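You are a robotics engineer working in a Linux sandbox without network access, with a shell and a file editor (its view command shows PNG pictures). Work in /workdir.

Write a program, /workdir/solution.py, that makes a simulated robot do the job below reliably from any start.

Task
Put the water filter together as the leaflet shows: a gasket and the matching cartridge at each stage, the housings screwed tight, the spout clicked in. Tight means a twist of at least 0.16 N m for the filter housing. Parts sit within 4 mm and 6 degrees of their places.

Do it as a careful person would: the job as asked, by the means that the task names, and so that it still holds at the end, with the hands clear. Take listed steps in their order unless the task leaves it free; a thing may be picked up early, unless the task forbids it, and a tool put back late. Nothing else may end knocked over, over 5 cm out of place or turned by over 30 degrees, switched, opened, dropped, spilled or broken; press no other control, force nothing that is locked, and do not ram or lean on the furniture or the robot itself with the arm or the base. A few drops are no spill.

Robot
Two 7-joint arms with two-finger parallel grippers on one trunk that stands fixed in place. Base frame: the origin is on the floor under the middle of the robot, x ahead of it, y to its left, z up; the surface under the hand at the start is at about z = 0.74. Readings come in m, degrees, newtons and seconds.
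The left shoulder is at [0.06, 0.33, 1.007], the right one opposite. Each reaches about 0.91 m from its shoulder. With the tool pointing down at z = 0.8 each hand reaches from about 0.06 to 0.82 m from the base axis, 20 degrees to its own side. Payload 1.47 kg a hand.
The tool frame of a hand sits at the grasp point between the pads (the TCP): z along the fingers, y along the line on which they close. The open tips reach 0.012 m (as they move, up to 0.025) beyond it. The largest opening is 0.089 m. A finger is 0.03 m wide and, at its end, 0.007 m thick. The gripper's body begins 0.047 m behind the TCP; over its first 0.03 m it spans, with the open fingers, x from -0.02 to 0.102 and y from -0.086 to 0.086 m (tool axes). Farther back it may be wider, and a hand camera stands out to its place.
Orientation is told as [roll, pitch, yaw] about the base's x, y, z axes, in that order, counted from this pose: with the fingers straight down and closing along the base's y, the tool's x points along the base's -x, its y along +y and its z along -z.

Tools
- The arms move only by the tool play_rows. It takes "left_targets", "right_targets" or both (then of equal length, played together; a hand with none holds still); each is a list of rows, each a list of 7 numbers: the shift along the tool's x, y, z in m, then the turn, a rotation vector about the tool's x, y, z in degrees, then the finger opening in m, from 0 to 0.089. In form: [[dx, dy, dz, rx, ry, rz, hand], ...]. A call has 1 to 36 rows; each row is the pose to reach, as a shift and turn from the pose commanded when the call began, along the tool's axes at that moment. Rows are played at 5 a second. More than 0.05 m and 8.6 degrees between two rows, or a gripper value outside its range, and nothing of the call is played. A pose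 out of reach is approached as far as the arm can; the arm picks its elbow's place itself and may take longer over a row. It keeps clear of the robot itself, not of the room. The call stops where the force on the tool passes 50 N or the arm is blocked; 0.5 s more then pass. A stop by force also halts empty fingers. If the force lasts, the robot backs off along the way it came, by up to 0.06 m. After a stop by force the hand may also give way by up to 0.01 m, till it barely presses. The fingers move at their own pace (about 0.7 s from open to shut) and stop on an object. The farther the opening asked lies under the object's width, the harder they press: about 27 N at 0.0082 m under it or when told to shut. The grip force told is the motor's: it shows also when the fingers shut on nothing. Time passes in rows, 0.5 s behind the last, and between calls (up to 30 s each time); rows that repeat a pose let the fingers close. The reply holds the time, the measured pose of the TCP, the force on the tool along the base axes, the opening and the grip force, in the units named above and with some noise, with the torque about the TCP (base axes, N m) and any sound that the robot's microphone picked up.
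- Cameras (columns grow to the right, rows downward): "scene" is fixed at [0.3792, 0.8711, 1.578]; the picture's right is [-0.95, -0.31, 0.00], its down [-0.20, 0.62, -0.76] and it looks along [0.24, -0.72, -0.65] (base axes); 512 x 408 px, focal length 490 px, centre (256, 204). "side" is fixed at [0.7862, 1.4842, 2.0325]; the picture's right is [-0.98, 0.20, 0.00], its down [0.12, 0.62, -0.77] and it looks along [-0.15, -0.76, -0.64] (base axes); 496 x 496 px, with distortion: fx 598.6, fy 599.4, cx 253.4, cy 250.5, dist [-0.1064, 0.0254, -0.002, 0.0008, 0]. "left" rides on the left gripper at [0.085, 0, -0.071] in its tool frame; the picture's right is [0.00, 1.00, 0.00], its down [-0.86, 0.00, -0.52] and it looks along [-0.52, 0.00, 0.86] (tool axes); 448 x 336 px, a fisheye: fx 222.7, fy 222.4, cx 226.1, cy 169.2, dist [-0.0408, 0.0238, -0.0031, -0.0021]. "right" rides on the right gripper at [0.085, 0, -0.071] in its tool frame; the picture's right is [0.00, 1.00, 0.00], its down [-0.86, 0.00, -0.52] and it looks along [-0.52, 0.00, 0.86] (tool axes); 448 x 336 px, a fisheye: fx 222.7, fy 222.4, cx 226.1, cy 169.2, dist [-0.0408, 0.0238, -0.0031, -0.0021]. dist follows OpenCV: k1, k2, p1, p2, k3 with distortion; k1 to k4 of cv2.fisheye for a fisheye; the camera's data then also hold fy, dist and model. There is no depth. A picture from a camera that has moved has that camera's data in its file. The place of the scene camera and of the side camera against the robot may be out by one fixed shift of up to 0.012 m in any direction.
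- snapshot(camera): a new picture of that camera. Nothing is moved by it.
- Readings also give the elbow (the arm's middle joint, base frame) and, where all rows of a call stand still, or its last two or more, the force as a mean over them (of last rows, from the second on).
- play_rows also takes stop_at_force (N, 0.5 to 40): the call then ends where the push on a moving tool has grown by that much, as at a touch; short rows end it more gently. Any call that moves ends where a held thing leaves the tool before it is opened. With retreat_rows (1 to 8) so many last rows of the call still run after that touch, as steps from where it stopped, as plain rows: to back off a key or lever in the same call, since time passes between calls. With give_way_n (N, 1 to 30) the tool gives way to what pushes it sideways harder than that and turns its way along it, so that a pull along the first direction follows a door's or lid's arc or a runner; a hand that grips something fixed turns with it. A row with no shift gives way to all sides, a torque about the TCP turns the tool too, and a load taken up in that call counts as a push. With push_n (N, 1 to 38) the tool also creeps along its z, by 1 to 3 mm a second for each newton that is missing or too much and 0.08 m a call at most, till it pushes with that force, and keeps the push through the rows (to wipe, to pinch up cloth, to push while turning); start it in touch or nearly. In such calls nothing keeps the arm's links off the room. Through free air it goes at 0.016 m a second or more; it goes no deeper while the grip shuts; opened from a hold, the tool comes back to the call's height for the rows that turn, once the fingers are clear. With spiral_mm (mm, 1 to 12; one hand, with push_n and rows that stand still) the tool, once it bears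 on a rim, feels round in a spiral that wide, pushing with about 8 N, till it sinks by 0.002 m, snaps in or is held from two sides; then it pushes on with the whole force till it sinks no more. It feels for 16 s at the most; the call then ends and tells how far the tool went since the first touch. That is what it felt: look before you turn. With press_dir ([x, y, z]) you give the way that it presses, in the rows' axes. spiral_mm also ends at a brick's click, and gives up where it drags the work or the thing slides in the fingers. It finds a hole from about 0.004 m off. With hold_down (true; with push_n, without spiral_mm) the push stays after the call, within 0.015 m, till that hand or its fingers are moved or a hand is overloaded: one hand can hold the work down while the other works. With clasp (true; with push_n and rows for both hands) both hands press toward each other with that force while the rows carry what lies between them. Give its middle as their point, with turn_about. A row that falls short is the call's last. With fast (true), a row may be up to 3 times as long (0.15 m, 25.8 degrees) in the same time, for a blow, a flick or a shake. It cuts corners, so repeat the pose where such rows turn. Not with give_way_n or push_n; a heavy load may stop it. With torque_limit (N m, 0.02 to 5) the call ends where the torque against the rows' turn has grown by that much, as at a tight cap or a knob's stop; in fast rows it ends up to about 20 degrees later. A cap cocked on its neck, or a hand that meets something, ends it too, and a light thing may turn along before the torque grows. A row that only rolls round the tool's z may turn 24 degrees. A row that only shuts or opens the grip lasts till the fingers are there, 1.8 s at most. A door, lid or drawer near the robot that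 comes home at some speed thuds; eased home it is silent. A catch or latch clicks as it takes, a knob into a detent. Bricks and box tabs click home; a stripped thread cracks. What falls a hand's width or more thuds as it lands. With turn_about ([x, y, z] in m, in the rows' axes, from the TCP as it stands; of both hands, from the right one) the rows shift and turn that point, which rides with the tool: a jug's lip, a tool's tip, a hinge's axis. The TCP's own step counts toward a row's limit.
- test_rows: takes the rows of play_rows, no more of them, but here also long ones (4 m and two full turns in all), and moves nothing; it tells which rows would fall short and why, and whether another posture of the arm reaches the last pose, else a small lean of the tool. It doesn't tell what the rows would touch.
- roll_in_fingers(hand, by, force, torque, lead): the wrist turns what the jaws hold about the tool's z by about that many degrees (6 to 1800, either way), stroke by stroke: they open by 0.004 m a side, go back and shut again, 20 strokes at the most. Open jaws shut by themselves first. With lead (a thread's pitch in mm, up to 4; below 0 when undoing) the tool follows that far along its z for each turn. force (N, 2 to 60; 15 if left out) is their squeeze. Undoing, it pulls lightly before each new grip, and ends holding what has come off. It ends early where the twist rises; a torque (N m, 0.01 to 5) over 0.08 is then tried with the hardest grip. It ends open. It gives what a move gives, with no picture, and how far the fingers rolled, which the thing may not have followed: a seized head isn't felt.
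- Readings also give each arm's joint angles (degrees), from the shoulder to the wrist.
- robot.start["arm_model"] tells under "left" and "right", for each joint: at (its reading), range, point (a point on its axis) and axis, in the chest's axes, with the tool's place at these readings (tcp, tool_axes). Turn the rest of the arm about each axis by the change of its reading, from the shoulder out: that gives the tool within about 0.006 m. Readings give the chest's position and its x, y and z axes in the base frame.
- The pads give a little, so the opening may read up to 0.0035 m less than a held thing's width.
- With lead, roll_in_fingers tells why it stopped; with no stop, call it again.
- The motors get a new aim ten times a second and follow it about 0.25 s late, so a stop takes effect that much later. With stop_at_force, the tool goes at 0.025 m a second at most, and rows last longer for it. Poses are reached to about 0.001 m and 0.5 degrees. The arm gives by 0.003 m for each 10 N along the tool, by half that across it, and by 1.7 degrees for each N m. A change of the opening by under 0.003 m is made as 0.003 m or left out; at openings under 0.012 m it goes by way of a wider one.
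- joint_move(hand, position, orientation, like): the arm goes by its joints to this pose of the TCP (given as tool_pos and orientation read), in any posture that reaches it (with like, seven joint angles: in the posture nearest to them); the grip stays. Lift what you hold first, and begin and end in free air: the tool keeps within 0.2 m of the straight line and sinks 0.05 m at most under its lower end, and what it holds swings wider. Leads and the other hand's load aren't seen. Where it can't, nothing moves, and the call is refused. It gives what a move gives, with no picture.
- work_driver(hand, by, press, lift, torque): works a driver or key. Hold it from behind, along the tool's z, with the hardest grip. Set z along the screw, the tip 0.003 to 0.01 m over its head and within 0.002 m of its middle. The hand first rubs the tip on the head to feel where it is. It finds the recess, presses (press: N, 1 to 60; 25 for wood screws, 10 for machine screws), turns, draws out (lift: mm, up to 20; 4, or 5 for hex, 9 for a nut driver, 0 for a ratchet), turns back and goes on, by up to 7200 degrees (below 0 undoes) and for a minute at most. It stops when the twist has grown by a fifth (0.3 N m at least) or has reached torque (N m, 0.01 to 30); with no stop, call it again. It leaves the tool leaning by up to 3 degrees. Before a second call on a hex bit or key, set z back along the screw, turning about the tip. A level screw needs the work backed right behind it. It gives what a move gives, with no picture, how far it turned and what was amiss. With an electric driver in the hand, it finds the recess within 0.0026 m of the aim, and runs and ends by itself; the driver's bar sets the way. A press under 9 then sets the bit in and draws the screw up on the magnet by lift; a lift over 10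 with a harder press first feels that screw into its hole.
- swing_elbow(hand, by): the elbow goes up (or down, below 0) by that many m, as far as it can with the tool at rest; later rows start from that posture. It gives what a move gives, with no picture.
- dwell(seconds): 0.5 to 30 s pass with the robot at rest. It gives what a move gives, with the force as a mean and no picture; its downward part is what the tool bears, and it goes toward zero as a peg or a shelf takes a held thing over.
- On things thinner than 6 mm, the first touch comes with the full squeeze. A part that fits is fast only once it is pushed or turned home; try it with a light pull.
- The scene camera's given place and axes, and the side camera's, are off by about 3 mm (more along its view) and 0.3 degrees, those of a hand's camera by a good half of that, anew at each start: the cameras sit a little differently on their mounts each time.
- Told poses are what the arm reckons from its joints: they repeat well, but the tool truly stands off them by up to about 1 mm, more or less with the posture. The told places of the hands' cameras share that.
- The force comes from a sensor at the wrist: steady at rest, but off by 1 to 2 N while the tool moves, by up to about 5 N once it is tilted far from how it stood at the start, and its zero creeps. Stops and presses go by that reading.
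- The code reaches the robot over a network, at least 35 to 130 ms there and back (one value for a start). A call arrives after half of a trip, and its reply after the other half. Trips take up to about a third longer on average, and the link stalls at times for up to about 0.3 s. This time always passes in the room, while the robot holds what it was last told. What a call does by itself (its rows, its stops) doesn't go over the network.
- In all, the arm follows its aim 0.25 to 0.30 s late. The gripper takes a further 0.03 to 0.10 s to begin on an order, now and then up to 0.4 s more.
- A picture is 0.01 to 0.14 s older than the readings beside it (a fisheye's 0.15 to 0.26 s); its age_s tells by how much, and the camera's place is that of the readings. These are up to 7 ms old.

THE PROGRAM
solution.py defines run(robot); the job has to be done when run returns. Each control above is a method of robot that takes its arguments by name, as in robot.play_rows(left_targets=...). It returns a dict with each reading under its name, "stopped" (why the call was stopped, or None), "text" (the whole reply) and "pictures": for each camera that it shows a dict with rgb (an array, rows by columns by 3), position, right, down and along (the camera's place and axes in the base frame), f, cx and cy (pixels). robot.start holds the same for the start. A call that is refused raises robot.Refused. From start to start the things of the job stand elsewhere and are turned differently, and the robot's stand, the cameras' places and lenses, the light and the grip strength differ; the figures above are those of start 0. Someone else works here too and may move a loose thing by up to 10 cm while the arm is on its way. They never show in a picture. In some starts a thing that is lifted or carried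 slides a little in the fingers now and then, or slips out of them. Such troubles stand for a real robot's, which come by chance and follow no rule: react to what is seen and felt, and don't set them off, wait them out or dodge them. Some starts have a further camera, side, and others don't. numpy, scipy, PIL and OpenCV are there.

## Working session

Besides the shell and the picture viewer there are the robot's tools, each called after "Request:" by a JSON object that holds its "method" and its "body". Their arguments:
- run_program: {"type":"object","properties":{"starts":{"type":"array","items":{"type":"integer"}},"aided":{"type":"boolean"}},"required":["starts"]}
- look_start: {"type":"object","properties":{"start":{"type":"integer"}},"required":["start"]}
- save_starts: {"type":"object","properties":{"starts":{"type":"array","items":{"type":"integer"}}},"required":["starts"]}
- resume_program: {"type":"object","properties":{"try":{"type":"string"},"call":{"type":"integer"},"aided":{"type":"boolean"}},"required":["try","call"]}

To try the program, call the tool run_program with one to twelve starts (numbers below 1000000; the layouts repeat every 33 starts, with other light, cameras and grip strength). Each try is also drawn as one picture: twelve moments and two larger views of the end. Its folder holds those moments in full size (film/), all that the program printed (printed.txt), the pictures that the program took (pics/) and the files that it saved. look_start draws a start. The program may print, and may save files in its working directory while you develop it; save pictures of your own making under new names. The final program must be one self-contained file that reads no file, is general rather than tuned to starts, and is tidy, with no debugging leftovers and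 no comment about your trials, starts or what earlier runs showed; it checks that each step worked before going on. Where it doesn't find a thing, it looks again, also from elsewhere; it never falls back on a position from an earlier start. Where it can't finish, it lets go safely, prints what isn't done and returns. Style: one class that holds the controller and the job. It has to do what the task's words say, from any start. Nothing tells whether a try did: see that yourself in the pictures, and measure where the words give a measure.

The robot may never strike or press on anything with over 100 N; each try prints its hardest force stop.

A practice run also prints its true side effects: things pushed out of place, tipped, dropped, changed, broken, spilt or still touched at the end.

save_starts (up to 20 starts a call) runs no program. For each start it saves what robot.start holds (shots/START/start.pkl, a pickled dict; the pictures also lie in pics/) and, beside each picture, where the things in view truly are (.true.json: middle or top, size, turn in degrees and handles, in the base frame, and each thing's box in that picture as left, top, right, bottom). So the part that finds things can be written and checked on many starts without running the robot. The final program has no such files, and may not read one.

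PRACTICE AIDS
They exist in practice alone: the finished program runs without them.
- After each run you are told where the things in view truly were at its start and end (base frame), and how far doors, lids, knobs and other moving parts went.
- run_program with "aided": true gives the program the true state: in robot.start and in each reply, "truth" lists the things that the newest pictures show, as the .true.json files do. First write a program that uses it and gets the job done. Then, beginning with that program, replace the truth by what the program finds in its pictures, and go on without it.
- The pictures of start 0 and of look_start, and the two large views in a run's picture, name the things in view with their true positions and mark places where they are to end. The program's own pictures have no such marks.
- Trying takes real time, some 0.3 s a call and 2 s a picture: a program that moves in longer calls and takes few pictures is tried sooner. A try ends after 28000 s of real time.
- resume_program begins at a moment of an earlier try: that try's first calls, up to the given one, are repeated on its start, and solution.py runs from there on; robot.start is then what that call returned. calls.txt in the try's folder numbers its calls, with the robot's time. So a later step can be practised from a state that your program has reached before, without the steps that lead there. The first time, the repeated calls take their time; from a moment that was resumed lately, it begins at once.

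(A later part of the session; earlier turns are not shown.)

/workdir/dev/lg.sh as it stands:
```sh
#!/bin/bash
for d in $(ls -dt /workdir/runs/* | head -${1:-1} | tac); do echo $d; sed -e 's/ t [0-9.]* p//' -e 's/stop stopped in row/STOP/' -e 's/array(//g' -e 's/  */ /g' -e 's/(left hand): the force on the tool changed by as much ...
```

Request:
{"method": "run_program", "body": {"starts": [3,4,5,8,10,13,14,17,18,28,30,31], "aided": true}}

```text
start 3: the program ran to its end; ended at 138 s after 101 calls; force stops 0; side effects: none; picture: runs/021_start3/film.png
truly, at the start (base frame, m): rubber gasket middle [0.645, 0.51, 0.755], turned -86.0 degrees; sediment cartridge middle [0.736, 0.429, 0.791], turned -86.0 degrees; rubber gasket middle [0.652, 0.423, 0.755], turned -86.0 degrees; carbon cartridge middle [0.718, 0.367, 0.791], turned -11.0 degrees; rubber gasket middle [0.658, 0.335, 0.755], turned -86.0 degrees; mineral cartridge middle [0.731, 0.538, 0.791], turned -92.0 degrees; filter housing middle [0.763, -0.199, 0.804], turned -96.0 degrees; filter housing middle [0.753, -0.286, 0.804], turned -96.0 degrees; filter housing middle [0.675, -0.325, 0.773], turned -100.0 degrees; gooseneck spout middle [0.648, -0.231, 0.837], turned -96.0 degrees; filter base middle [0.645, 0.088, 0.772], turned -90.0 degrees; parts tray middle [0.723, -0.283, 0.759], turned -96.0 degrees
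truly, at the end (base frame, m): rubber gasket middle [0.645, 0.51, 0.755], turned -86.0 degrees; sediment cartridge middle [0.736, 0.429, 0.791], turned -86.0 degrees; rubber gasket middle [0.652, 0.423, 0.755], turned -86.0 degrees; carbon cartridge middle [0.718, 0.367, 0.791], turned -11.0 degrees; rubber gasket middle [0.658, 0.335, 0.755], turned -86.0 degrees; mineral cartridge middle [0.731, 0.538, 0.791], turned -92.0 degrees; filter housing middle [0.763, -0.199, 0.804], turned -96.0 degrees; filter housing middle [0.753, -0.286, 0.804], turned -96.0 degrees; filter housing middle [0.675, -0.325, 0.773], turned -100.0 degrees; gooseneck spout middle [0.648, -0.231, 0.837], turned -96.0 degrees; filter base middle [0.645, 0.088, 0.772], turned -90.0 degrees; parts tray middle [0.694, 0.426, 0.746], turned -86.0 degrees; leaflet middle [0.953, 0.052, 0.873], turned -86.0 degrees

start 4: the program ran to its end; ended at 154 s after 105 calls; force stops 0; side effects: none; picture: runs/021_start4/film.png
truly, at the start (base frame, m): rubber gasket middle [0.661, 0.524, 0.755], turned -90.0 degrees; sediment cartridge middle [0.744, 0.436, 0.791], turned -90.0 degrees; rubber gasket middle [0.66, 0.436, 0.755], turned -90.0 degrees; carbon cartridge middle [0.744, 0.348, 0.791], turned -90.0 degrees; rubber gasket middle [0.66, 0.348, 0.755], turned -90.0 degrees; mineral cartridge middle [0.731, 0.508, 0.791], turned -5.0 degrees; filter housing middle [0.753, -0.19, 0.804], turned -94.0 degrees; filter housing middle [0.747, -0.278, 0.804], turned -94.0 degrees; filter housing middle [0.711, -0.371, 0.773], turned 172.0 degrees; gooseneck spout middle [0.64, -0.225, 0.837], turned -94.0 degrees; filter base middle [0.645, 0.088, 0.772], turned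 -90.0 degrees
truly, at the end (base frame, m): rubber gasket middle [0.661, 0.524, 0.755], turned -90.0 degrees; sediment cartridge middle [0.744, 0.436, 0.791], turned -90.0 degrees; rubber gasket middle [0.66, 0.436, 0.755], turned -90.0 degrees; carbon cartridge middle [0.744, 0.348, 0.791], turned -90.0 degrees; rubber gasket middle [0.66, 0.348, 0.755], turned -90.0 degrees; mineral cartridge middle [0.731, 0.508, 0.791], turned -5.0 degrees; filter housing middle [0.753, -0.19, 0.804], turned -94.0 degrees; filter housing middle [0.747, -0.278, 0.804], turned -94.0 degrees; filter housing middle [0.711, -0.371, 0.773], turned 172.0 degrees; gooseneck spout middle [0.64, -0.225, 0.837], turned -94.0 degrees; filter base middle [0.645, 0.088, 0.772], turned -90.0 degrees; parts tray middle [0.702, 0.436, 0.746], turned -90.0 degrees; leaflet middle [0.955, 0.138, 0.873], turned -85.0 degrees; parts tray middle [0.717, -0.275, 0.759], turned -94.0 degrees

start 5: the program ran to its end; ended at 127 s after 99 calls; force stops 0; side effects: none; picture: runs/021_start5/film.png
truly, at the start (base frame, m): rubber gasket middle [0.663, 0.404, 0.755], turned -90.0 degrees; sediment cartridge middle [0.736, 0.312, 0.791], turned -135.0 degrees; rubber gasket middle [0.663, 0.316, 0.755], turned -90.0 degrees; carbon cartridge middle [0.725, 0.206, 0.791], turned -81.0 degrees; rubber gasket middle [0.663, 0.228, 0.755], turned -90.0 degrees; mineral cartridge middle [0.752, 0.38, 0.791], turned 39.0 degrees; filter housing middle [0.795, -0.295, 0.804], turned -37.0 degrees; filter housing middle [0.757, -0.376, 0.804], turned -107.0 degrees; filter housing middle [0.708, -0.434, 0.773], turned -15.0 degrees; gooseneck spout middle [0.655, -0.296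, 0.837], turned -107.0 degrees; filter base middle [0.645, -0.012, 0.772], turned -90.0 degrees; parts tray middle [0.705, 0.316, 0.746], turned -90.0 degrees; parts tray middle [0.718, -0.362, 0.759], turned -107.0 degrees
truly, at the end (base frame, m): rubber gasket middle [0.663, 0.404, 0.755], turned -90.0 degrees; sediment cartridge middle [0.736, 0.312, 0.791], turned -135.0 degrees; rubber gasket middle [0.663, 0.316, 0.755], turned -90.0 degrees; carbon cartridge middle [0.725, 0.206, 0.791], turned -81.0 degrees; rubber gasket middle [0.663, 0.228, 0.755], turned -90.0 degrees; mineral cartridge middle [0.752, 0.38, 0.791], turned 39.0 degrees; filter housing middle [0.795, -0.295, 0.804], turned -37.0 degrees; filter housing middle [0.757, -0.376, 0.804], turned -107.0 degrees; filter housing middle [0.708, -0.434, 0.773], turned -15.0 degrees; gooseneck spout middle [0.655, -0.296, 0.837], turned -107.0 degrees; filter base middle [0.645, -0.012, 0.772], turned -90.0 degrees; parts tray middle [0.705, 0.316, 0.746], turned -90.0 degrees; leaflet middle [0.957, 0.04, 0.873], turned -96.0 degrees; parts tray middle [0.718, -0.362, 0.759], turned -107.0 degrees

start 8: the program ran to its end; ended at 141 s after 103 calls; force stops 0; side effects: none; picture: runs/021_start8/film.png
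truly, at the start (base frame, m): rubber gasket middle [0.692, 0.515, 0.755], turned -99.0 degrees; sediment cartridge middle [0.755, 0.39, 0.791], turned -148.0 degrees; rubber gasket middle [0.678, 0.429, 0.755], turned -99.0 degrees; carbon cartridge middle [0.746, 0.328, 0.791], turned -99.0 degrees; rubber gasket middle [0.663, 0.342, 0.755], turned -99.0 degrees; mineral cartridge middle [0.775, 0.502, 0.791], turned -99.0 degrees; filter housing middle [0.75, -0.16, 0.804], turned -94.0 degrees; filter housing middle [0.744, -0.248, 0.804], turned -94.0 degrees; filter housing middle [0.737, -0.336, 0.804], turned -94.0 degrees; gooseneck spout middle [0.637, -0.196, 0.837], turned -94.0 degrees
truly, at the end (base frame, m): rubber gasket middle [0.692, 0.515, 0.755], turned -99.0 degrees; sediment cartridge middle [0.755, 0.39, 0.791], turned -148.0 degrees; rubber gasket middle [0.678, 0.429, 0.755], turned -99.0 degrees; carbon cartridge middle [0.746, 0.328, 0.791], turned -99.0 degrees; rubber gasket middle [0.663, 0.342, 0.755], turned -99.0 degrees; mineral cartridge middle [0.775, 0.502, 0.791], turned -99.0 degrees; filter housing middle [0.75, -0.16, 0.804], turned -94.0 degrees; filter housing middle [0.744, -0.248, 0.804], turned -94.0 degrees; filter housing middle [0.737, -0.336, 0.804], turned -94.0 degrees; gooseneck spout middle [0.637, -0.196, 0.837], turned -94.0 degrees; filter base middle [0.645, 0.088, 0.772], turned -90.0 degrees; parts tray middle [0.719, 0.422, 0.746], turned -99.0 degrees; leaflet middle [0.95, 0.005, 0.873], turned -95.0 degrees; parts tray middle [0.714, -0.246, 0.759], turned -94.0 degrees

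start 10: the program ran to its end; ended at 146 s after 103 calls; force stops 0; side effects: none; picture: runs/021_start10/film.png
truly, at the start (base frame, m): rubber gasket middle [0.668, 0.416, 0.755], turned -94.0 degrees; sediment cartridge middle [0.732, 0.338, 0.791], turned 84.0 degrees; rubber gasket middle [0.663, 0.328, 0.755], turned -94.0 degrees; carbon cartridge middle [0.741, 0.235, 0.791], turned -94.0 degrees; rubber gasket middle [0.657, 0.24, 0.755], turned -94.0 degrees; mineral cartridge middle [0.752, 0.411, 0.791], turned -94.0 degrees; filter housing middle [0.759, -0.251, 0.804], turned -97.0 degrees; filter housing middle [0.757, -0.349, 0.804], turned 82.0 degrees; filter housing middle [0.739, -0.426, 0.804], turned -97.0 degrees; gooseneck spout middle [0.645, -0.282, 0.837], turned -97.0 degrees
truly, at the end (base frame, m): rubber gasket middle [0.668, 0.416, 0.755], turned -94.0 degrees; sediment cartridge middle [0.732, 0.338, 0.791], turned 84.0 degrees; rubber gasket middle [0.663, 0.328, 0.755], turned -94.0 degrees; carbon cartridge middle [0.741, 0.235, 0.791], turned -94.0 degrees; rubber gasket middle [0.657, 0.24, 0.755], turned -94.0 degrees; mineral cartridge middle [0.752, 0.411, 0.791], turned -94.0 degrees; filter housing middle [0.759, -0.251, 0.804], turned -97.0 degrees; filter housing middle [0.757, -0.349, 0.804], turned 82.0 degrees; filter housing middle [0.739, -0.426, 0.804], turned -97.0 degrees; gooseneck spout middle [0.645, -0.282, 0.837], turned -97.0 degrees; filter base middle [0.645, -0.012, 0.772], turned -90.0 degrees; parts tray middle [0.704, 0.326, 0.746], turned -94.0 degrees; leaflet middle [0.957, -0.036, 0.873], turned -88.0 degrees; parts tray middle [0.719, -0.335, 0.759], turned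 -97.0 degrees

start 13: the program ran to its end; ended at 131 s after 101 calls; force stops 0; side effects: none; picture: runs/021_start13/film.png
truly, at the start (base frame, m): rubber gasket middle [0.663, 0.404, 0.755], turned -90.0 degrees; sediment cartridge middle [0.734, 0.283, 0.791], turned -45.0 degrees; rubber gasket middle [0.663, 0.316, 0.755], turned -90.0 degrees; carbon cartridge middle [0.747, 0.228, 0.791], turned -90.0 degrees; rubber gasket middle [0.663, 0.228, 0.755], turned -90.0 degrees; mineral cartridge middle [0.747, 0.404, 0.791], turned -90.0 degrees; filter housing middle [0.726, -0.231, 0.773], turned -173.0 degrees; filter housing middle [0.737, -0.33, 0.804], turned -91.0 degrees; filter housing middle [0.692, -0.432, 0.773], turned 175.0 degrees; gooseneck spout middle [0.628, -0.284, 0.837], turned -91.0 degrees; filter base middle [0.645, -0.012, 0.772], turned -90.0 degrees; parts tray middle [0.707, -0.33, 0.759], turned -91.0 degrees
truly, at the end (base frame, m): rubber gasket middle [0.663, 0.404, 0.755], turned -90.0 degrees; sediment cartridge middle [0.734, 0.283, 0.791], turned -45.0 degrees; rubber gasket middle [0.663, 0.316, 0.755], turned -90.0 degrees; carbon cartridge middle [0.747, 0.228, 0.791], turned -90.0 degrees; rubber gasket middle [0.663, 0.228, 0.755], turned -90.0 degrees; mineral cartridge middle [0.747, 0.404, 0.791], turned -90.0 degrees; filter housing middle [0.726, -0.231, 0.773], turned -173.0 degrees; filter housing middle [0.737, -0.33, 0.804], turned -91.0 degrees; filter housing middle [0.692, -0.432, 0.773], turned 175.0 degrees; gooseneck spout middle [0.628, -0.284, 0.837], turned -91.0 degrees; filter base middle [0.645, -0.012, 0.772], turned -90.0 degrees; parts tray middle [0.705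, 0.316, 0.746], turned -90.0 degrees; leaflet middle [0.948, 0.066, 0.873], turned -88.0 degrees; parts tray middle [0.707, -0.33, 0.759], turned -91.0 degrees

start 14: the program ran to its end; ended at 137 s after 103 calls; force stops 0; side effects: none; picture: runs/021_start14/film.png
truly, at the start (base frame, m): rubber gasket middle [0.667, 0.399, 0.755], turned -90.0 degrees; sediment cartridge middle [0.735, 0.311, 0.791], turned -172.0 degrees; rubber gasket middle [0.667, 0.311, 0.755], turned -90.0 degrees; carbon cartridge middle [0.75, 0.222, 0.791], turned -90.0 degrees; rubber gasket middle [0.666, 0.223, 0.755], turned -90.0 degrees; mineral cartridge middle [0.751, 0.398, 0.791], turned -90.0 degrees; filter housing middle [0.747, -0.231, 0.804], turned -124.0 degrees; filter housing middle [0.756, -0.334, 0.804], turned -85.0 degrees; filter housing middle [0.764, -0.421, 0.804], turned -85.0 degrees; gooseneck spout middle [0.642, -0.3, 0.837], turned -85.0 degrees
truly, at the end (base frame, m): rubber gasket middle [0.667, 0.399, 0.755], turned -90.0 degrees; sediment cartridge middle [0.735, 0.311, 0.791], turned -172.0 degrees; rubber gasket middle [0.667, 0.311, 0.755], turned -90.0 degrees; carbon cartridge middle [0.75, 0.222, 0.791], turned -90.0 degrees; rubber gasket middle [0.666, 0.223, 0.755], turned -90.0 degrees; mineral cartridge middle [0.751, 0.398, 0.791], turned -90.0 degrees; filter housing middle [0.747, -0.231, 0.804], turned -124.0 degrees; filter housing middle [0.756, -0.334, 0.804], turned -85.0 degrees; filter housing middle [0.764, -0.421, 0.804], turned -85.0 degrees; gooseneck spout middle [0.642, -0.3, 0.837], turned -85.0 degrees; filter base middle [0.645, -0.012, 0.772], turned -90.0 degrees; parts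 tray middle [0.709, 0.311, 0.746], turned -90.0 degrees; leaflet middle [0.948, -0.093, 0.873], turned -89.0 degrees; parts tray middle [0.726, -0.336, 0.759], turned -85.0 degrees

start 17: the program ran to its end; ended at 142 s after 101 calls; force stops 0; side effects: none; picture: runs/021_start17/film.png
truly, at the start (base frame, m): rubber gasket middle [0.663, 0.304, 0.755], turned -90.0 degrees; sediment cartridge middle [0.728, 0.213, 0.791], turned 10.0 degrees; rubber gasket middle [0.663, 0.216, 0.755], turned -90.0 degrees; carbon cartridge middle [0.747, 0.128, 0.791], turned -90.0 degrees; rubber gasket middle [0.663, 0.128, 0.755], turned -90.0 degrees; mineral cartridge middle [0.732, 0.274, 0.791], turned -4.0 degrees; filter housing middle [0.756, -0.365, 0.804], turned -95.0 degrees; filter housing middle [0.749, -0.453, 0.804], turned -95.0 degrees; filter housing middle [0.741, -0.541, 0.804], turned -95.0 degrees; gooseneck spout middle [0.643, -0.4, 0.837], turned -95.0 degrees; parts tray middle [0.705, 0.216, 0.746], turned -90.0 degrees; filter base middle [0.645, -0.112, 0.772], turned -90.0 degrees
truly, at the end (base frame, m): rubber gasket middle [0.663, 0.304, 0.755], turned -90.0 degrees; sediment cartridge middle [0.728, 0.213, 0.791], turned 10.0 degrees; rubber gasket middle [0.663, 0.216, 0.755], turned -90.0 degrees; carbon cartridge middle [0.747, 0.128, 0.791], turned -90.0 degrees; rubber gasket middle [0.663, 0.128, 0.755], turned -90.0 degrees; mineral cartridge middle [0.732, 0.274, 0.791], turned -4.0 degrees; filter housing middle [0.756, -0.365, 0.804], turned -95.0 degrees; filter housing middle [0.749, -0.453, 0.804], turned -95.0 degrees; filter housing middle [0.741, -0.541, 0.804], turned -95.0 degrees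; gooseneck spout middle [0.643, -0.4, 0.837], turned -95.0 degrees; filter base middle [0.645, -0.112, 0.772], turned -90.0 degrees; parts tray middle [0.705, 0.216, 0.746], turned -90.0 degrees; leaflet middle [0.961, -0.122, 0.873], turned -97.0 degrees; parts tray middle [0.719, -0.45, 0.759], turned -95.0 degrees

start 18: the program ran to its end; ended at 141 s after 103 calls; force stops 0; side effects: none; picture: runs/021_start18/film.png
truly, at the start (base frame, m): rubber gasket middle [0.653, 0.351, 0.755], turned -89.0 degrees; sediment cartridge middle [0.749, 0.289, 0.791], turned 94.0 degrees; rubber gasket middle [0.654, 0.263, 0.755], turned -89.0 degrees; carbon cartridge middle [0.725, 0.192, 0.791], turned 52.0 degrees; rubber gasket middle [0.656, 0.175, 0.755], turned -89.0 degrees; mineral cartridge middle [0.737, 0.352, 0.791], turned -89.0 degrees; filter housing middle [0.747, -0.324, 0.804], turned -87.0 degrees; filter housing middle [0.753, -0.412, 0.804], turned -87.0 degrees; filter housing middle [0.713, -0.513, 0.773], turned -1.0 degrees; gooseneck spout middle [0.64, -0.375, 0.837], turned -86.0 degrees
truly, at the end (base frame, m): rubber gasket middle [0.653, 0.351, 0.755], turned -89.0 degrees; sediment cartridge middle [0.749, 0.289, 0.791], turned 94.0 degrees; rubber gasket middle [0.654, 0.263, 0.755], turned -89.0 degrees; carbon cartridge middle [0.725, 0.192, 0.791], turned 52.0 degrees; rubber gasket middle [0.656, 0.175, 0.755], turned -89.0 degrees; mineral cartridge middle [0.737, 0.352, 0.791], turned -89.0 degrees; filter housing middle [0.747, -0.324, 0.804], turned -87.0 degrees; filter housing middle [0.753, -0.412, 0.804], turned -87.0 degrees; filter housing middle [0.713, -0.513, 0.773], turned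 -1.0 degrees; gooseneck spout middle [0.64, -0.375, 0.837], turned -86.0 degrees; filter base middle [0.645, -0.062, 0.772], turned -90.0 degrees; parts tray middle [0.696, 0.264, 0.746], turned -89.0 degrees; leaflet middle [0.955, -0.085, 0.873], turned -90.0 degrees; parts tray middle [0.723, -0.414, 0.759], turned -87.0 degrees

start 28: the program ran to its end; ended at 146 s after 103 calls; force stops 0; side effects: none; picture: runs/021_start28/film.png
truly, at the start (base frame, m): rubber gasket middle [0.67, 0.42, 0.755], turned -93.0 degrees; sediment cartridge middle [0.73, 0.345, 0.791], turned -156.0 degrees; rubber gasket middle [0.665, 0.332, 0.755], turned -93.0 degrees; carbon cartridge middle [0.726, 0.264, 0.791], turned 142.0 degrees; rubber gasket middle [0.661, 0.244, 0.755], turned -93.0 degrees; mineral cartridge middle [0.754, 0.415, 0.791], turned -93.0 degrees; filter housing middle [0.722, -0.262, 0.773], turned -176.0 degrees; filter housing middle [0.748, -0.355, 0.804], turned -80.0 degrees; filter housing middle [0.74, -0.447, 0.773], turned 174.0 degrees; gooseneck spout middle [0.632, -0.331, 0.837], turned -80.0 degrees
truly, at the end (base frame, m): rubber gasket middle [0.67, 0.42, 0.755], turned -93.0 degrees; sediment cartridge middle [0.73, 0.345, 0.791], turned -156.0 degrees; rubber gasket middle [0.665, 0.332, 0.755], turned -93.0 degrees; carbon cartridge middle [0.726, 0.264, 0.791], turned 142.0 degrees; rubber gasket middle [0.661, 0.244, 0.755], turned -93.0 degrees; mineral cartridge middle [0.754, 0.415, 0.791], turned -93.0 degrees; filter housing middle [0.722, -0.262, 0.773], turned -176.0 degrees; filter housing middle [0.748, -0.355, 0.804], turned -80.0 degrees; filter housing middle [0.74, -0.447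, 0.773], turned 174.0 degrees; gooseneck spout middle [0.632, -0.331, 0.837], turned -80.0 degrees; filter base middle [0.645, -0.012, 0.772], turned -90.0 degrees; parts tray middle [0.707, 0.33, 0.746], turned -93.0 degrees; leaflet middle [0.944, 0.044, 0.873], turned -87.0 degrees; parts tray middle [0.719, -0.36, 0.759], turned -80.0 degrees

start 30: the program ran to its end; ended at 129 s after 99 calls; force stops 0; side effects: none; picture: runs/021_start30/film.png
truly, at the start (base frame, m): rubber gasket middle [0.667, 0.439, 0.755], turned -92.0 degrees; sediment cartridge middle [0.749, 0.349, 0.791], turned -92.0 degrees; rubber gasket middle [0.665, 0.351, 0.755], turned -92.0 degrees; carbon cartridge middle [0.746, 0.261, 0.791], turned -92.0 degrees; rubber gasket middle [0.662, 0.263, 0.755], turned -92.0 degrees; mineral cartridge middle [0.772, 0.457, 0.791], turned 129.0 degrees; filter housing middle [0.717, -0.29, 0.773], turned -60.0 degrees; filter housing middle [0.744, -0.378, 0.804], turned -80.0 degrees; filter housing middle [0.712, -0.47, 0.773], turned -13.0 degrees; gooseneck spout middle [0.628, -0.354, 0.837], turned -80.0 degrees; filter base middle [0.645, -0.012, 0.772], turned -90.0 degrees; parts tray middle [0.707, 0.35, 0.746], turned -92.0 degrees
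truly, at the end (base frame, m): rubber gasket middle [0.667, 0.439, 0.755], turned -92.0 degrees; sediment cartridge middle [0.749, 0.349, 0.791], turned -92.0 degrees; rubber gasket middle [0.665, 0.351, 0.755], turned -92.0 degrees; carbon cartridge middle [0.746, 0.261, 0.791], turned -92.0 degrees; rubber gasket middle [0.662, 0.263, 0.755], turned -92.0 degrees; mineral cartridge middle [0.772, 0.457, 0.791], turned 129.0 degrees; filter housing middle [0.717, -0.29, 0.773], turned -60.0 degrees; filter housing middle [0.744, -0.378, 0.804], turned -80.0 degrees; filter housing middle [0.712, -0.47, 0.773], turned -13.0 degrees; gooseneck spout middle [0.628, -0.354, 0.837], turned -80.0 degrees; filter base middle [0.645, -0.012, 0.772], turned -90.0 degrees; parts tray middle [0.707, 0.35, 0.746], turned -92.0 degrees; leaflet middle [0.96, -0.053, 0.873], turned -86.0 degrees

start 31: the program ran to its end; ended at 142 s after 102 calls; force stops 0; side effects: none; picture: runs/021_start31/film.png
truly, at the start (base frame, m): rubber gasket middle [0.667, 0.313, 0.755], turned -95.0 degrees; sediment cartridge middle [0.753, 0.23, 0.791], turned 170.0 degrees; rubber gasket middle [0.66, 0.226, 0.755], turned -95.0 degrees; carbon cartridge middle [0.714, 0.141, 0.791], turned 99.0 degrees; rubber gasket middle [0.653, 0.138, 0.755], turned -95.0 degrees; mineral cartridge middle [0.751, 0.307, 0.791], turned -95.0 degrees; filter housing middle [0.742, -0.344, 0.804], turned -88.0 degrees; filter housing middle [0.744, -0.432, 0.804], turned -88.0 degrees; filter housing middle [0.693, -0.514, 0.773], turned -32.0 degrees; gooseneck spout middle [0.633, -0.391, 0.837], turned -88.0 degrees
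truly, at the end (base frame, m): rubber gasket middle [0.667, 0.313, 0.755], turned -95.0 degrees; sediment cartridge middle [0.753, 0.23, 0.791], turned 170.0 degrees; rubber gasket middle [0.66, 0.226, 0.755], turned -95.0 degrees; carbon cartridge middle [0.714, 0.141, 0.791], turned 99.0 degrees; rubber gasket middle [0.653, 0.138, 0.755], turned -95.0 degrees; mineral cartridge middle [0.751, 0.307, 0.791], turned -95.0 degrees; filter housing middle [0.742, -0.344, 0.804], turned -88.0 degrees; filter housing middle [0.744, -0.432, 0.804], turned -88.0 degrees; filter housing middle [0.693, -0.514, 0.773], turned -32.0 degrees; gooseneck spout middle [0.633, -0.391, 0.837], turned -88.0 degrees; filter base middle [0.645, -0.112, 0.772], turned -90.0 degrees; parts tray middle [0.702, 0.222, 0.746], turned -95.0 degrees; leaflet middle [0.947, -0.08, 0.873], turned -86.0 degrees; parts tray middle [0.714, -0.433, 0.759], turned -88.0 degrees
```

```bash
cd /workdir; dev/lg.sh 12 300 | grep -v ' True '
```

```text
/workdir/runs/021_start13
1798368767.4608648
1798368921.4830759
/workdir/runs/021_start14
1798368767.1887734
1798368926.2048762
/workdir/runs/021_start10
1798368766.2755105
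1798368932.9993405
/workdir/runs/021_start8
1798368768.450492
1798368934.055974
/workdir/runs/021_start30
1798368793.6116714
1798368945.0385776
/workdir/runs/021_start5
1798368793.3717644
1798368946.983561
/workdir/runs/021_start3
1798368793.6969407
1798368952.2296555
/workdir/runs/021_start31
1798368794.7749796
1798368957.057148
/workdir/runs/021_start18
1798368825.7277262
1798368981.318792
/workdir/runs/021_start17
1798368825.2990737
1798368983.2888906
/workdir/runs/021_start4
1798368823.43387
1798368986.243021
/workdir/runs/021_start28
1798368825.646417
1798368984.939522
```

```bash
cd /workdir; cat > dev/ds.py <<'E'
import pickle,glob,cv2,numpy as np,sys
RUNS=sorted(glob.glob('/workdir/runs/021_*'))+['/workdir/runs/020_start2']
def load(r): return pickle.load(open(r+'/data.pkl','rb'))
def alltruth(D):
    A={}
    for d in D:
        for t in d['truth'] or []: A[(t['name'],tuple(t['centre']))]=t
    return list(A.values())
def mont(ims,nc,out,sc=1.0,tags=None,rot=True):
    L=[]
    for k,im in enumerate(ims):
        if im.ndim==2: im=np.dstack([im]*3)
        im=np.clip(im,0,255).astype(np.uint8)[:,:,::-1]
        if rot: im=im[::-1,::-1]
        im=cv2.resize(im.copy(),None,fx=sc,fy=sc,interpolation=cv2.INTER_AREA if sc<1 else cv2.INTER_CUBIC)
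        if tags: cv2.putText(im,str(tags[k]),(3,14),0,0.5,(0,255,255),1)
        L.append(im)
    H=max(i.shape[0] for i in L); W=max(i.shape[1] for i in L)
    L=[cv2.copyMakeBorder(i,0,H-i.shape[0],0,W-i.shape[1],0) for i in L]
    while len(L)%nc: L.append(L[0]*0)
    cv2.imwrite(out,np.vstack([np.hstack(L[k:k+nc]) for k in range(0,len(L),nc)]))
if __name__=='__main__':
    D=load(sys.argv[1]); idx=eval(sys.argv[2]) if len(sys.argv)>2 else range(len(D)); sc=float(sys.argv[3]) if len(sys.argv)>3 else 0.7
    mont([D[i]['pic']['rgb'] for i in idx],int(1950/448/sc),'/workdir/view/v1.png',sc,[f"{i} {D[i]['tag']}" for i in idx])
E
python dev/ds.py runs/021_start30
```

```text
(no output)
```

View /workdir/view/v1.png

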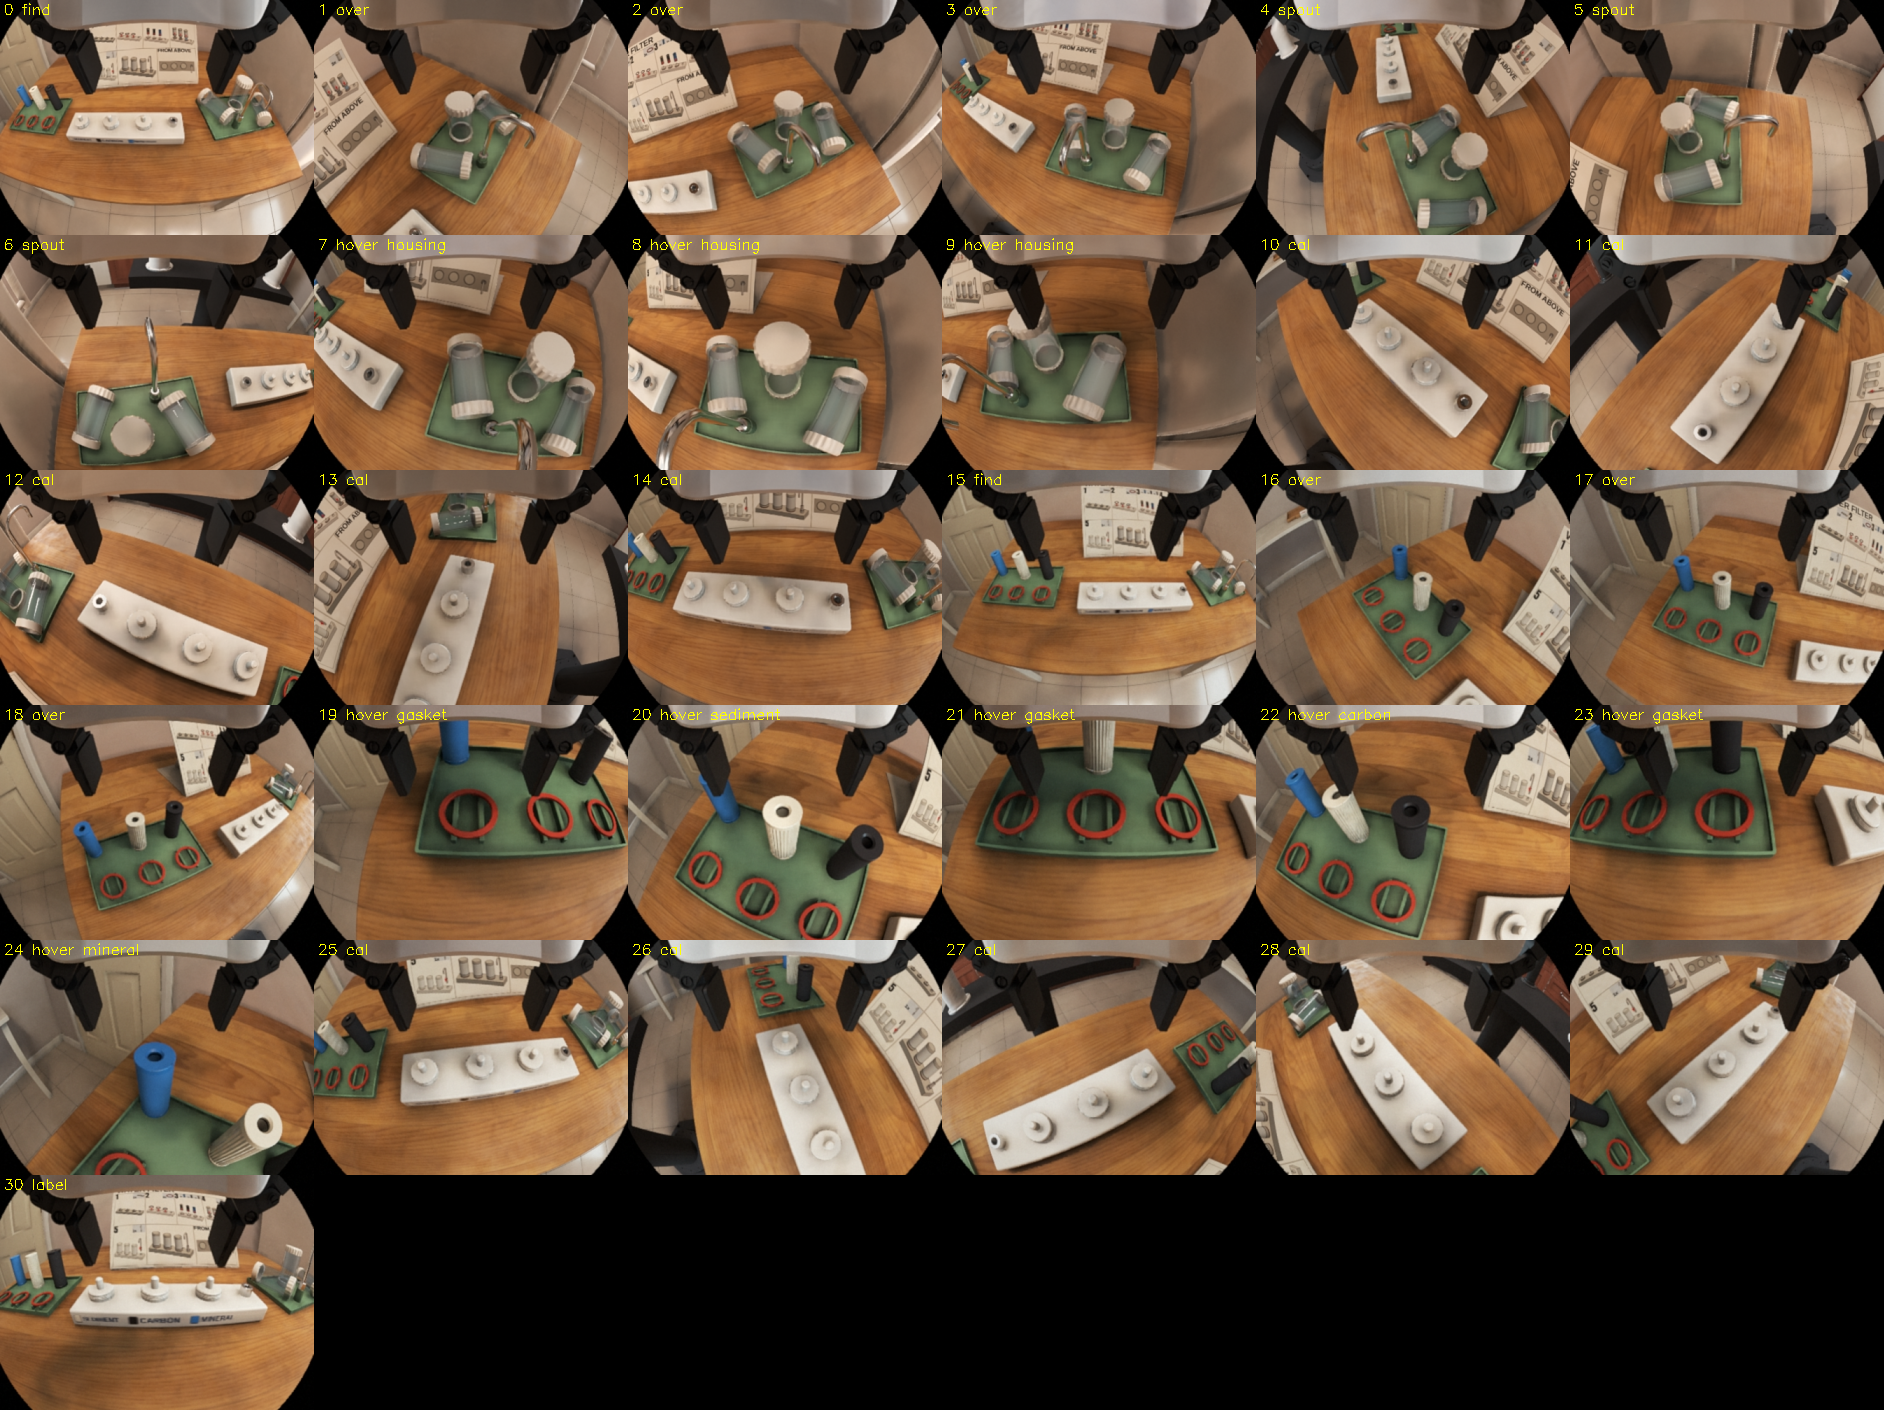

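```bash
cd /workdir; ls; ls src dev runs | head -100; cat src/a_head.py
```

```text
dev
pics
runs
shots
solution.py
src
start0
view
dev:
cam.py
common.py
dbg.py
ds.py
exp1.py
exp10.py
exp11.py
exp12.py
exp2.py
exp3.py
exp4.py
exp5.py
exp6.py
exp7.py
exp8.py
exp9.py
lg.sh
lib0.py
mont.py
survey.py
up.py

runs:
003_start0
004_start0
005_start0
006_start0
006_start1
007_start0
008_start0
008_start6
009_start0
009_start6
010_start0
010_start17
011_start0
011_start6
012_start0
013_start0
014_start0
015_start0
016_start0
017_start0
018_start0
019_start1
019_start17
019_start8
020_start13
020_start17
020_start2
020_start8
021_start10
021_start13
021_start14
021_start17
021_start18
021_start28
021_start3
021_start30
021_start31
021_start4
021_start5
021_start8

src:
a_head.py
c_motion.py
"""Puts the three-stage water filter together: gaskets, cartridges, housings, spout.

Lengths are in metres and angles in degrees, in the robot's base frame. A pose is a pair
(position, 3x3 matrix whose columns are the tool's axes).
"""
from itertools import product
from types import SimpleNamespace

import cv2
import numpy as np
from scipy.optimize import least_squares
from scipy.spatial.transform import Rotation

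UP = np.array([0.0, 0.0, 1.0])
FINGERS_DOWN = np.diag([-1.0, 1.0, -1.0])
HANDS = ("left", "right")

# The arms.
SHOULDER = {"left": np.array([0.06, 0.33, 1.007]), "right": np.array([0.06, -0.33, 1.007])}
PARKING = {"left": np.array([0.38, 0.48, 1.04]), "right": np.array([0.36, -0.42, 1.04])}
WRIST_LENGTH, WRIST_OFFSET, MAX_STRETCH = 0.247, 0.076, 0.636
WIDE_OPEN = 0.089

# The table and the base. The base's own frame has x to its back and y to its left.
TABLE, TRAY_FLOOR, RIB_TOP = 0.74, 0.744, 0.753
TABLE_FRONT, TABLE_HALF_WIDTH, LEAFLET_FOOT = 0.44, 0.565, 0.84
BASE_HALF = np.array([0.045, 0.1625])
BASE_TOP, BOSS_TOP, SPIGOT_TOP, SOCKET_TOP = 0.773, 0.787, 0.805, 0.789
STAGES, SOCKET = (0.118, 0.030, -0.058), -0.133
TRAY_HALF = np.array([0.085, 0.135])

# The parts: radius and length.
CARTRIDGES = ("sediment", "carbon", "mineral")
SIZE = {"gasket": (0.0275, 0.004), "housing": (0.029, 0.121), "spout": (0.009, 0.187),
        **{kind: (0.0175, 0.095) for kind in CARTRIDGES}}
ARCH_RADIUS, ARCH_HEIGHT, TUBE_RADIUS = 0.030, 0.152, 0.005


def unit(v):
    v = np.asarray(v, float)
    return v / (np.linalg.norm(v, axis=-1, keepdims=True) + 1e-12)


def heading(yaw):
    """The level direction at this yaw."""
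    a = np.radians(yaw)
    return np.stack([np.cos(a), np.sin(a), np.zeros_like(a)], -1)


def bearing(v):
    return float(np.degrees(np.arctan2(v[1], v[0])))


def wrapped(angle):
    return (angle + 180.0) % 360.0 - 180.0


def turn(axis, angle):
    return Rotation.from_rotvec(unit(axis) * angle, degrees=True).as_matrix()


def turn_between(a, b):
    """The least turn that takes direction a to direction b."""
    axis = np.cross(a, b)
    return turn(axis, np.degrees(np.arctan2(np.linalg.norm(axis), a @ b)))


def angle_between(a, b):
    return float(np.degrees(np.arccos(np.clip(unit(a) @ unit(b), -1, 1))))


def tool_frame(yaw, lean=0.0):
    """Fingers down with the camera behind them, facing `yaw`; the tips lean ahead by `lean`."""
    return Rotation.from_euler("yz", [-lean, yaw], degrees=True).as_matrix() @ FINGERS_DOWN


def at_height(p, z):
    return np.array([p[0], p[1], z])


def tip_reach(gap):
    """How far the fingertips stand beyond the TCP at this opening."""
    return float(np.interp(gap, [0.035, 0.055, 0.07, 0.089], [0.025, 0.022, 0.019, 0.0124]))


def lattice(xs, ys, zs, radius):
    """Spheres (x, y, z, radius) on a lattice."""
    return np.array([(x, y, z, radius) for x in xs for y in ys for z in zs])


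def gripper_spheres(gap):
    """The gripper and its camera as spheres in the tool frame."""
    tip, half = tip_reach(gap), gap / 2
    knuckle = np.array([0, np.interp(gap, [0, 0.04, 0.066, 0.089], [0.042, 0.060, 0.071, 0.078]),
                        tip - np.interp(gap, [0.04, 0.089], [0.075, 0.082]), 0.010])
    across = (-0.0115, -0.004, 0.004, 0.0115)
    side = np.vstack([
        lattice(across, [half + 0.004], [tip - 0.004], 0.0042),
        lattice((-0.008, 0, 0.008), [half + 0.0075], tip - np.linspace(0.015, 0.05, 5), 0.008),
        np.linspace([0, half + 0.008, tip - 0.048, 0.010], knuckle, 5),
        np.linspace(knuckle, [0, 0.045, -0.085, 0.010], 3)])
    body = [lattice((-0.008, 0.017), np.linspace(-0.038, 0.038, 5), (-0.062, -0.08), 0.016),
            lattice([0], (-0.02, 0.02), (-0.105, -0.135), 0.036),
            lattice([-0.038], [0], (-0.095, -0.115), 0.022),
            lattice([0], [0], (-0.165, -0.2, -0.24), 0.046),
            np.linspace([0.093, 0, -0.083, 0.021], [0.045, 0, -0.118, 0.010], 4)]
    return np.vstack([side, side * [1, -1, 1, 1], *body])


def spout_line(count=24):
    """The middle line of the spout's tube: foot at the origin, arch towards -x."""
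    a = np.linspace(0, np.pi, count)
    arch = np.stack([ARCH_RADIUS * (np.cos(a) - 1), 0 * a, ARCH_HEIGHT + ARCH_RADIUS * np.sin(a)], -1)
    return np.vstack([np.linspace([0, 0, 0.055], arch[0], count, endpoint=False), arch])


def new_part(kind, foot, axes=None):
    """A part: the middle of its lower end, and its own axes with z along its length."""
    return SimpleNamespace(kind=kind, foot=np.array(foot, float), axes=np.eye(3) if axes is None else axes,
                           fitted=False)


def along(part, distance):
    return part.foot + distance * part.axes[:, 2]


def part_spheres(part):
    """A carried part as spheres in the base frame."""
    radius, length = SIZE[part.kind]
    if part.kind == "spout":
        local = np.vstack([np.c_[spout_line(12), np.full(24, TUBE_RADIUS + 0.001)],
                           lattice([0], [0], (0.005, 0.012), TUBE_RADIUS),
                           lattice([0], [0], (0.022, 0.034, 0.046), radius)])
    else:
        small = min(0.007, length / 2)
        ring = heading(np.arange(0, 360, 30)) * (radius - small)
        levels = np.linspace(small, length - small, 1 + int(length / 0.015))
        local = np.vstack([np.c_[ring + z * UP, np.full(len(ring), small)] for z in levels])
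    return np.c_[part.foot + local[:, :3] @ part.axes.T, local[:, 3]]


def cylinder_distance(points, start, end, radius):
    length = np.linalg.norm(end - start)
    offset = points - (start + end) / 2
    axial = offset @ (end - start) / length
    radial = np.sqrt(np.maximum((offset ** 2).sum(-1) - axial ** 2, 0)) - radius
    axial = np.abs(axial) - length / 2
    return np.hypot(np.maximum(axial, 0), np.maximum(radial, 0)) + np.minimum(np.maximum(axial, radial), 0)


def box_distance(points, middle, yaw, half):
    beyond = np.abs((points - middle) @ turn(UP, yaw)) - half
    return np.linalg.norm(np.maximum(beyond, 0), axis=-1) + np.minimum(beyond.max(-1), 0)
```

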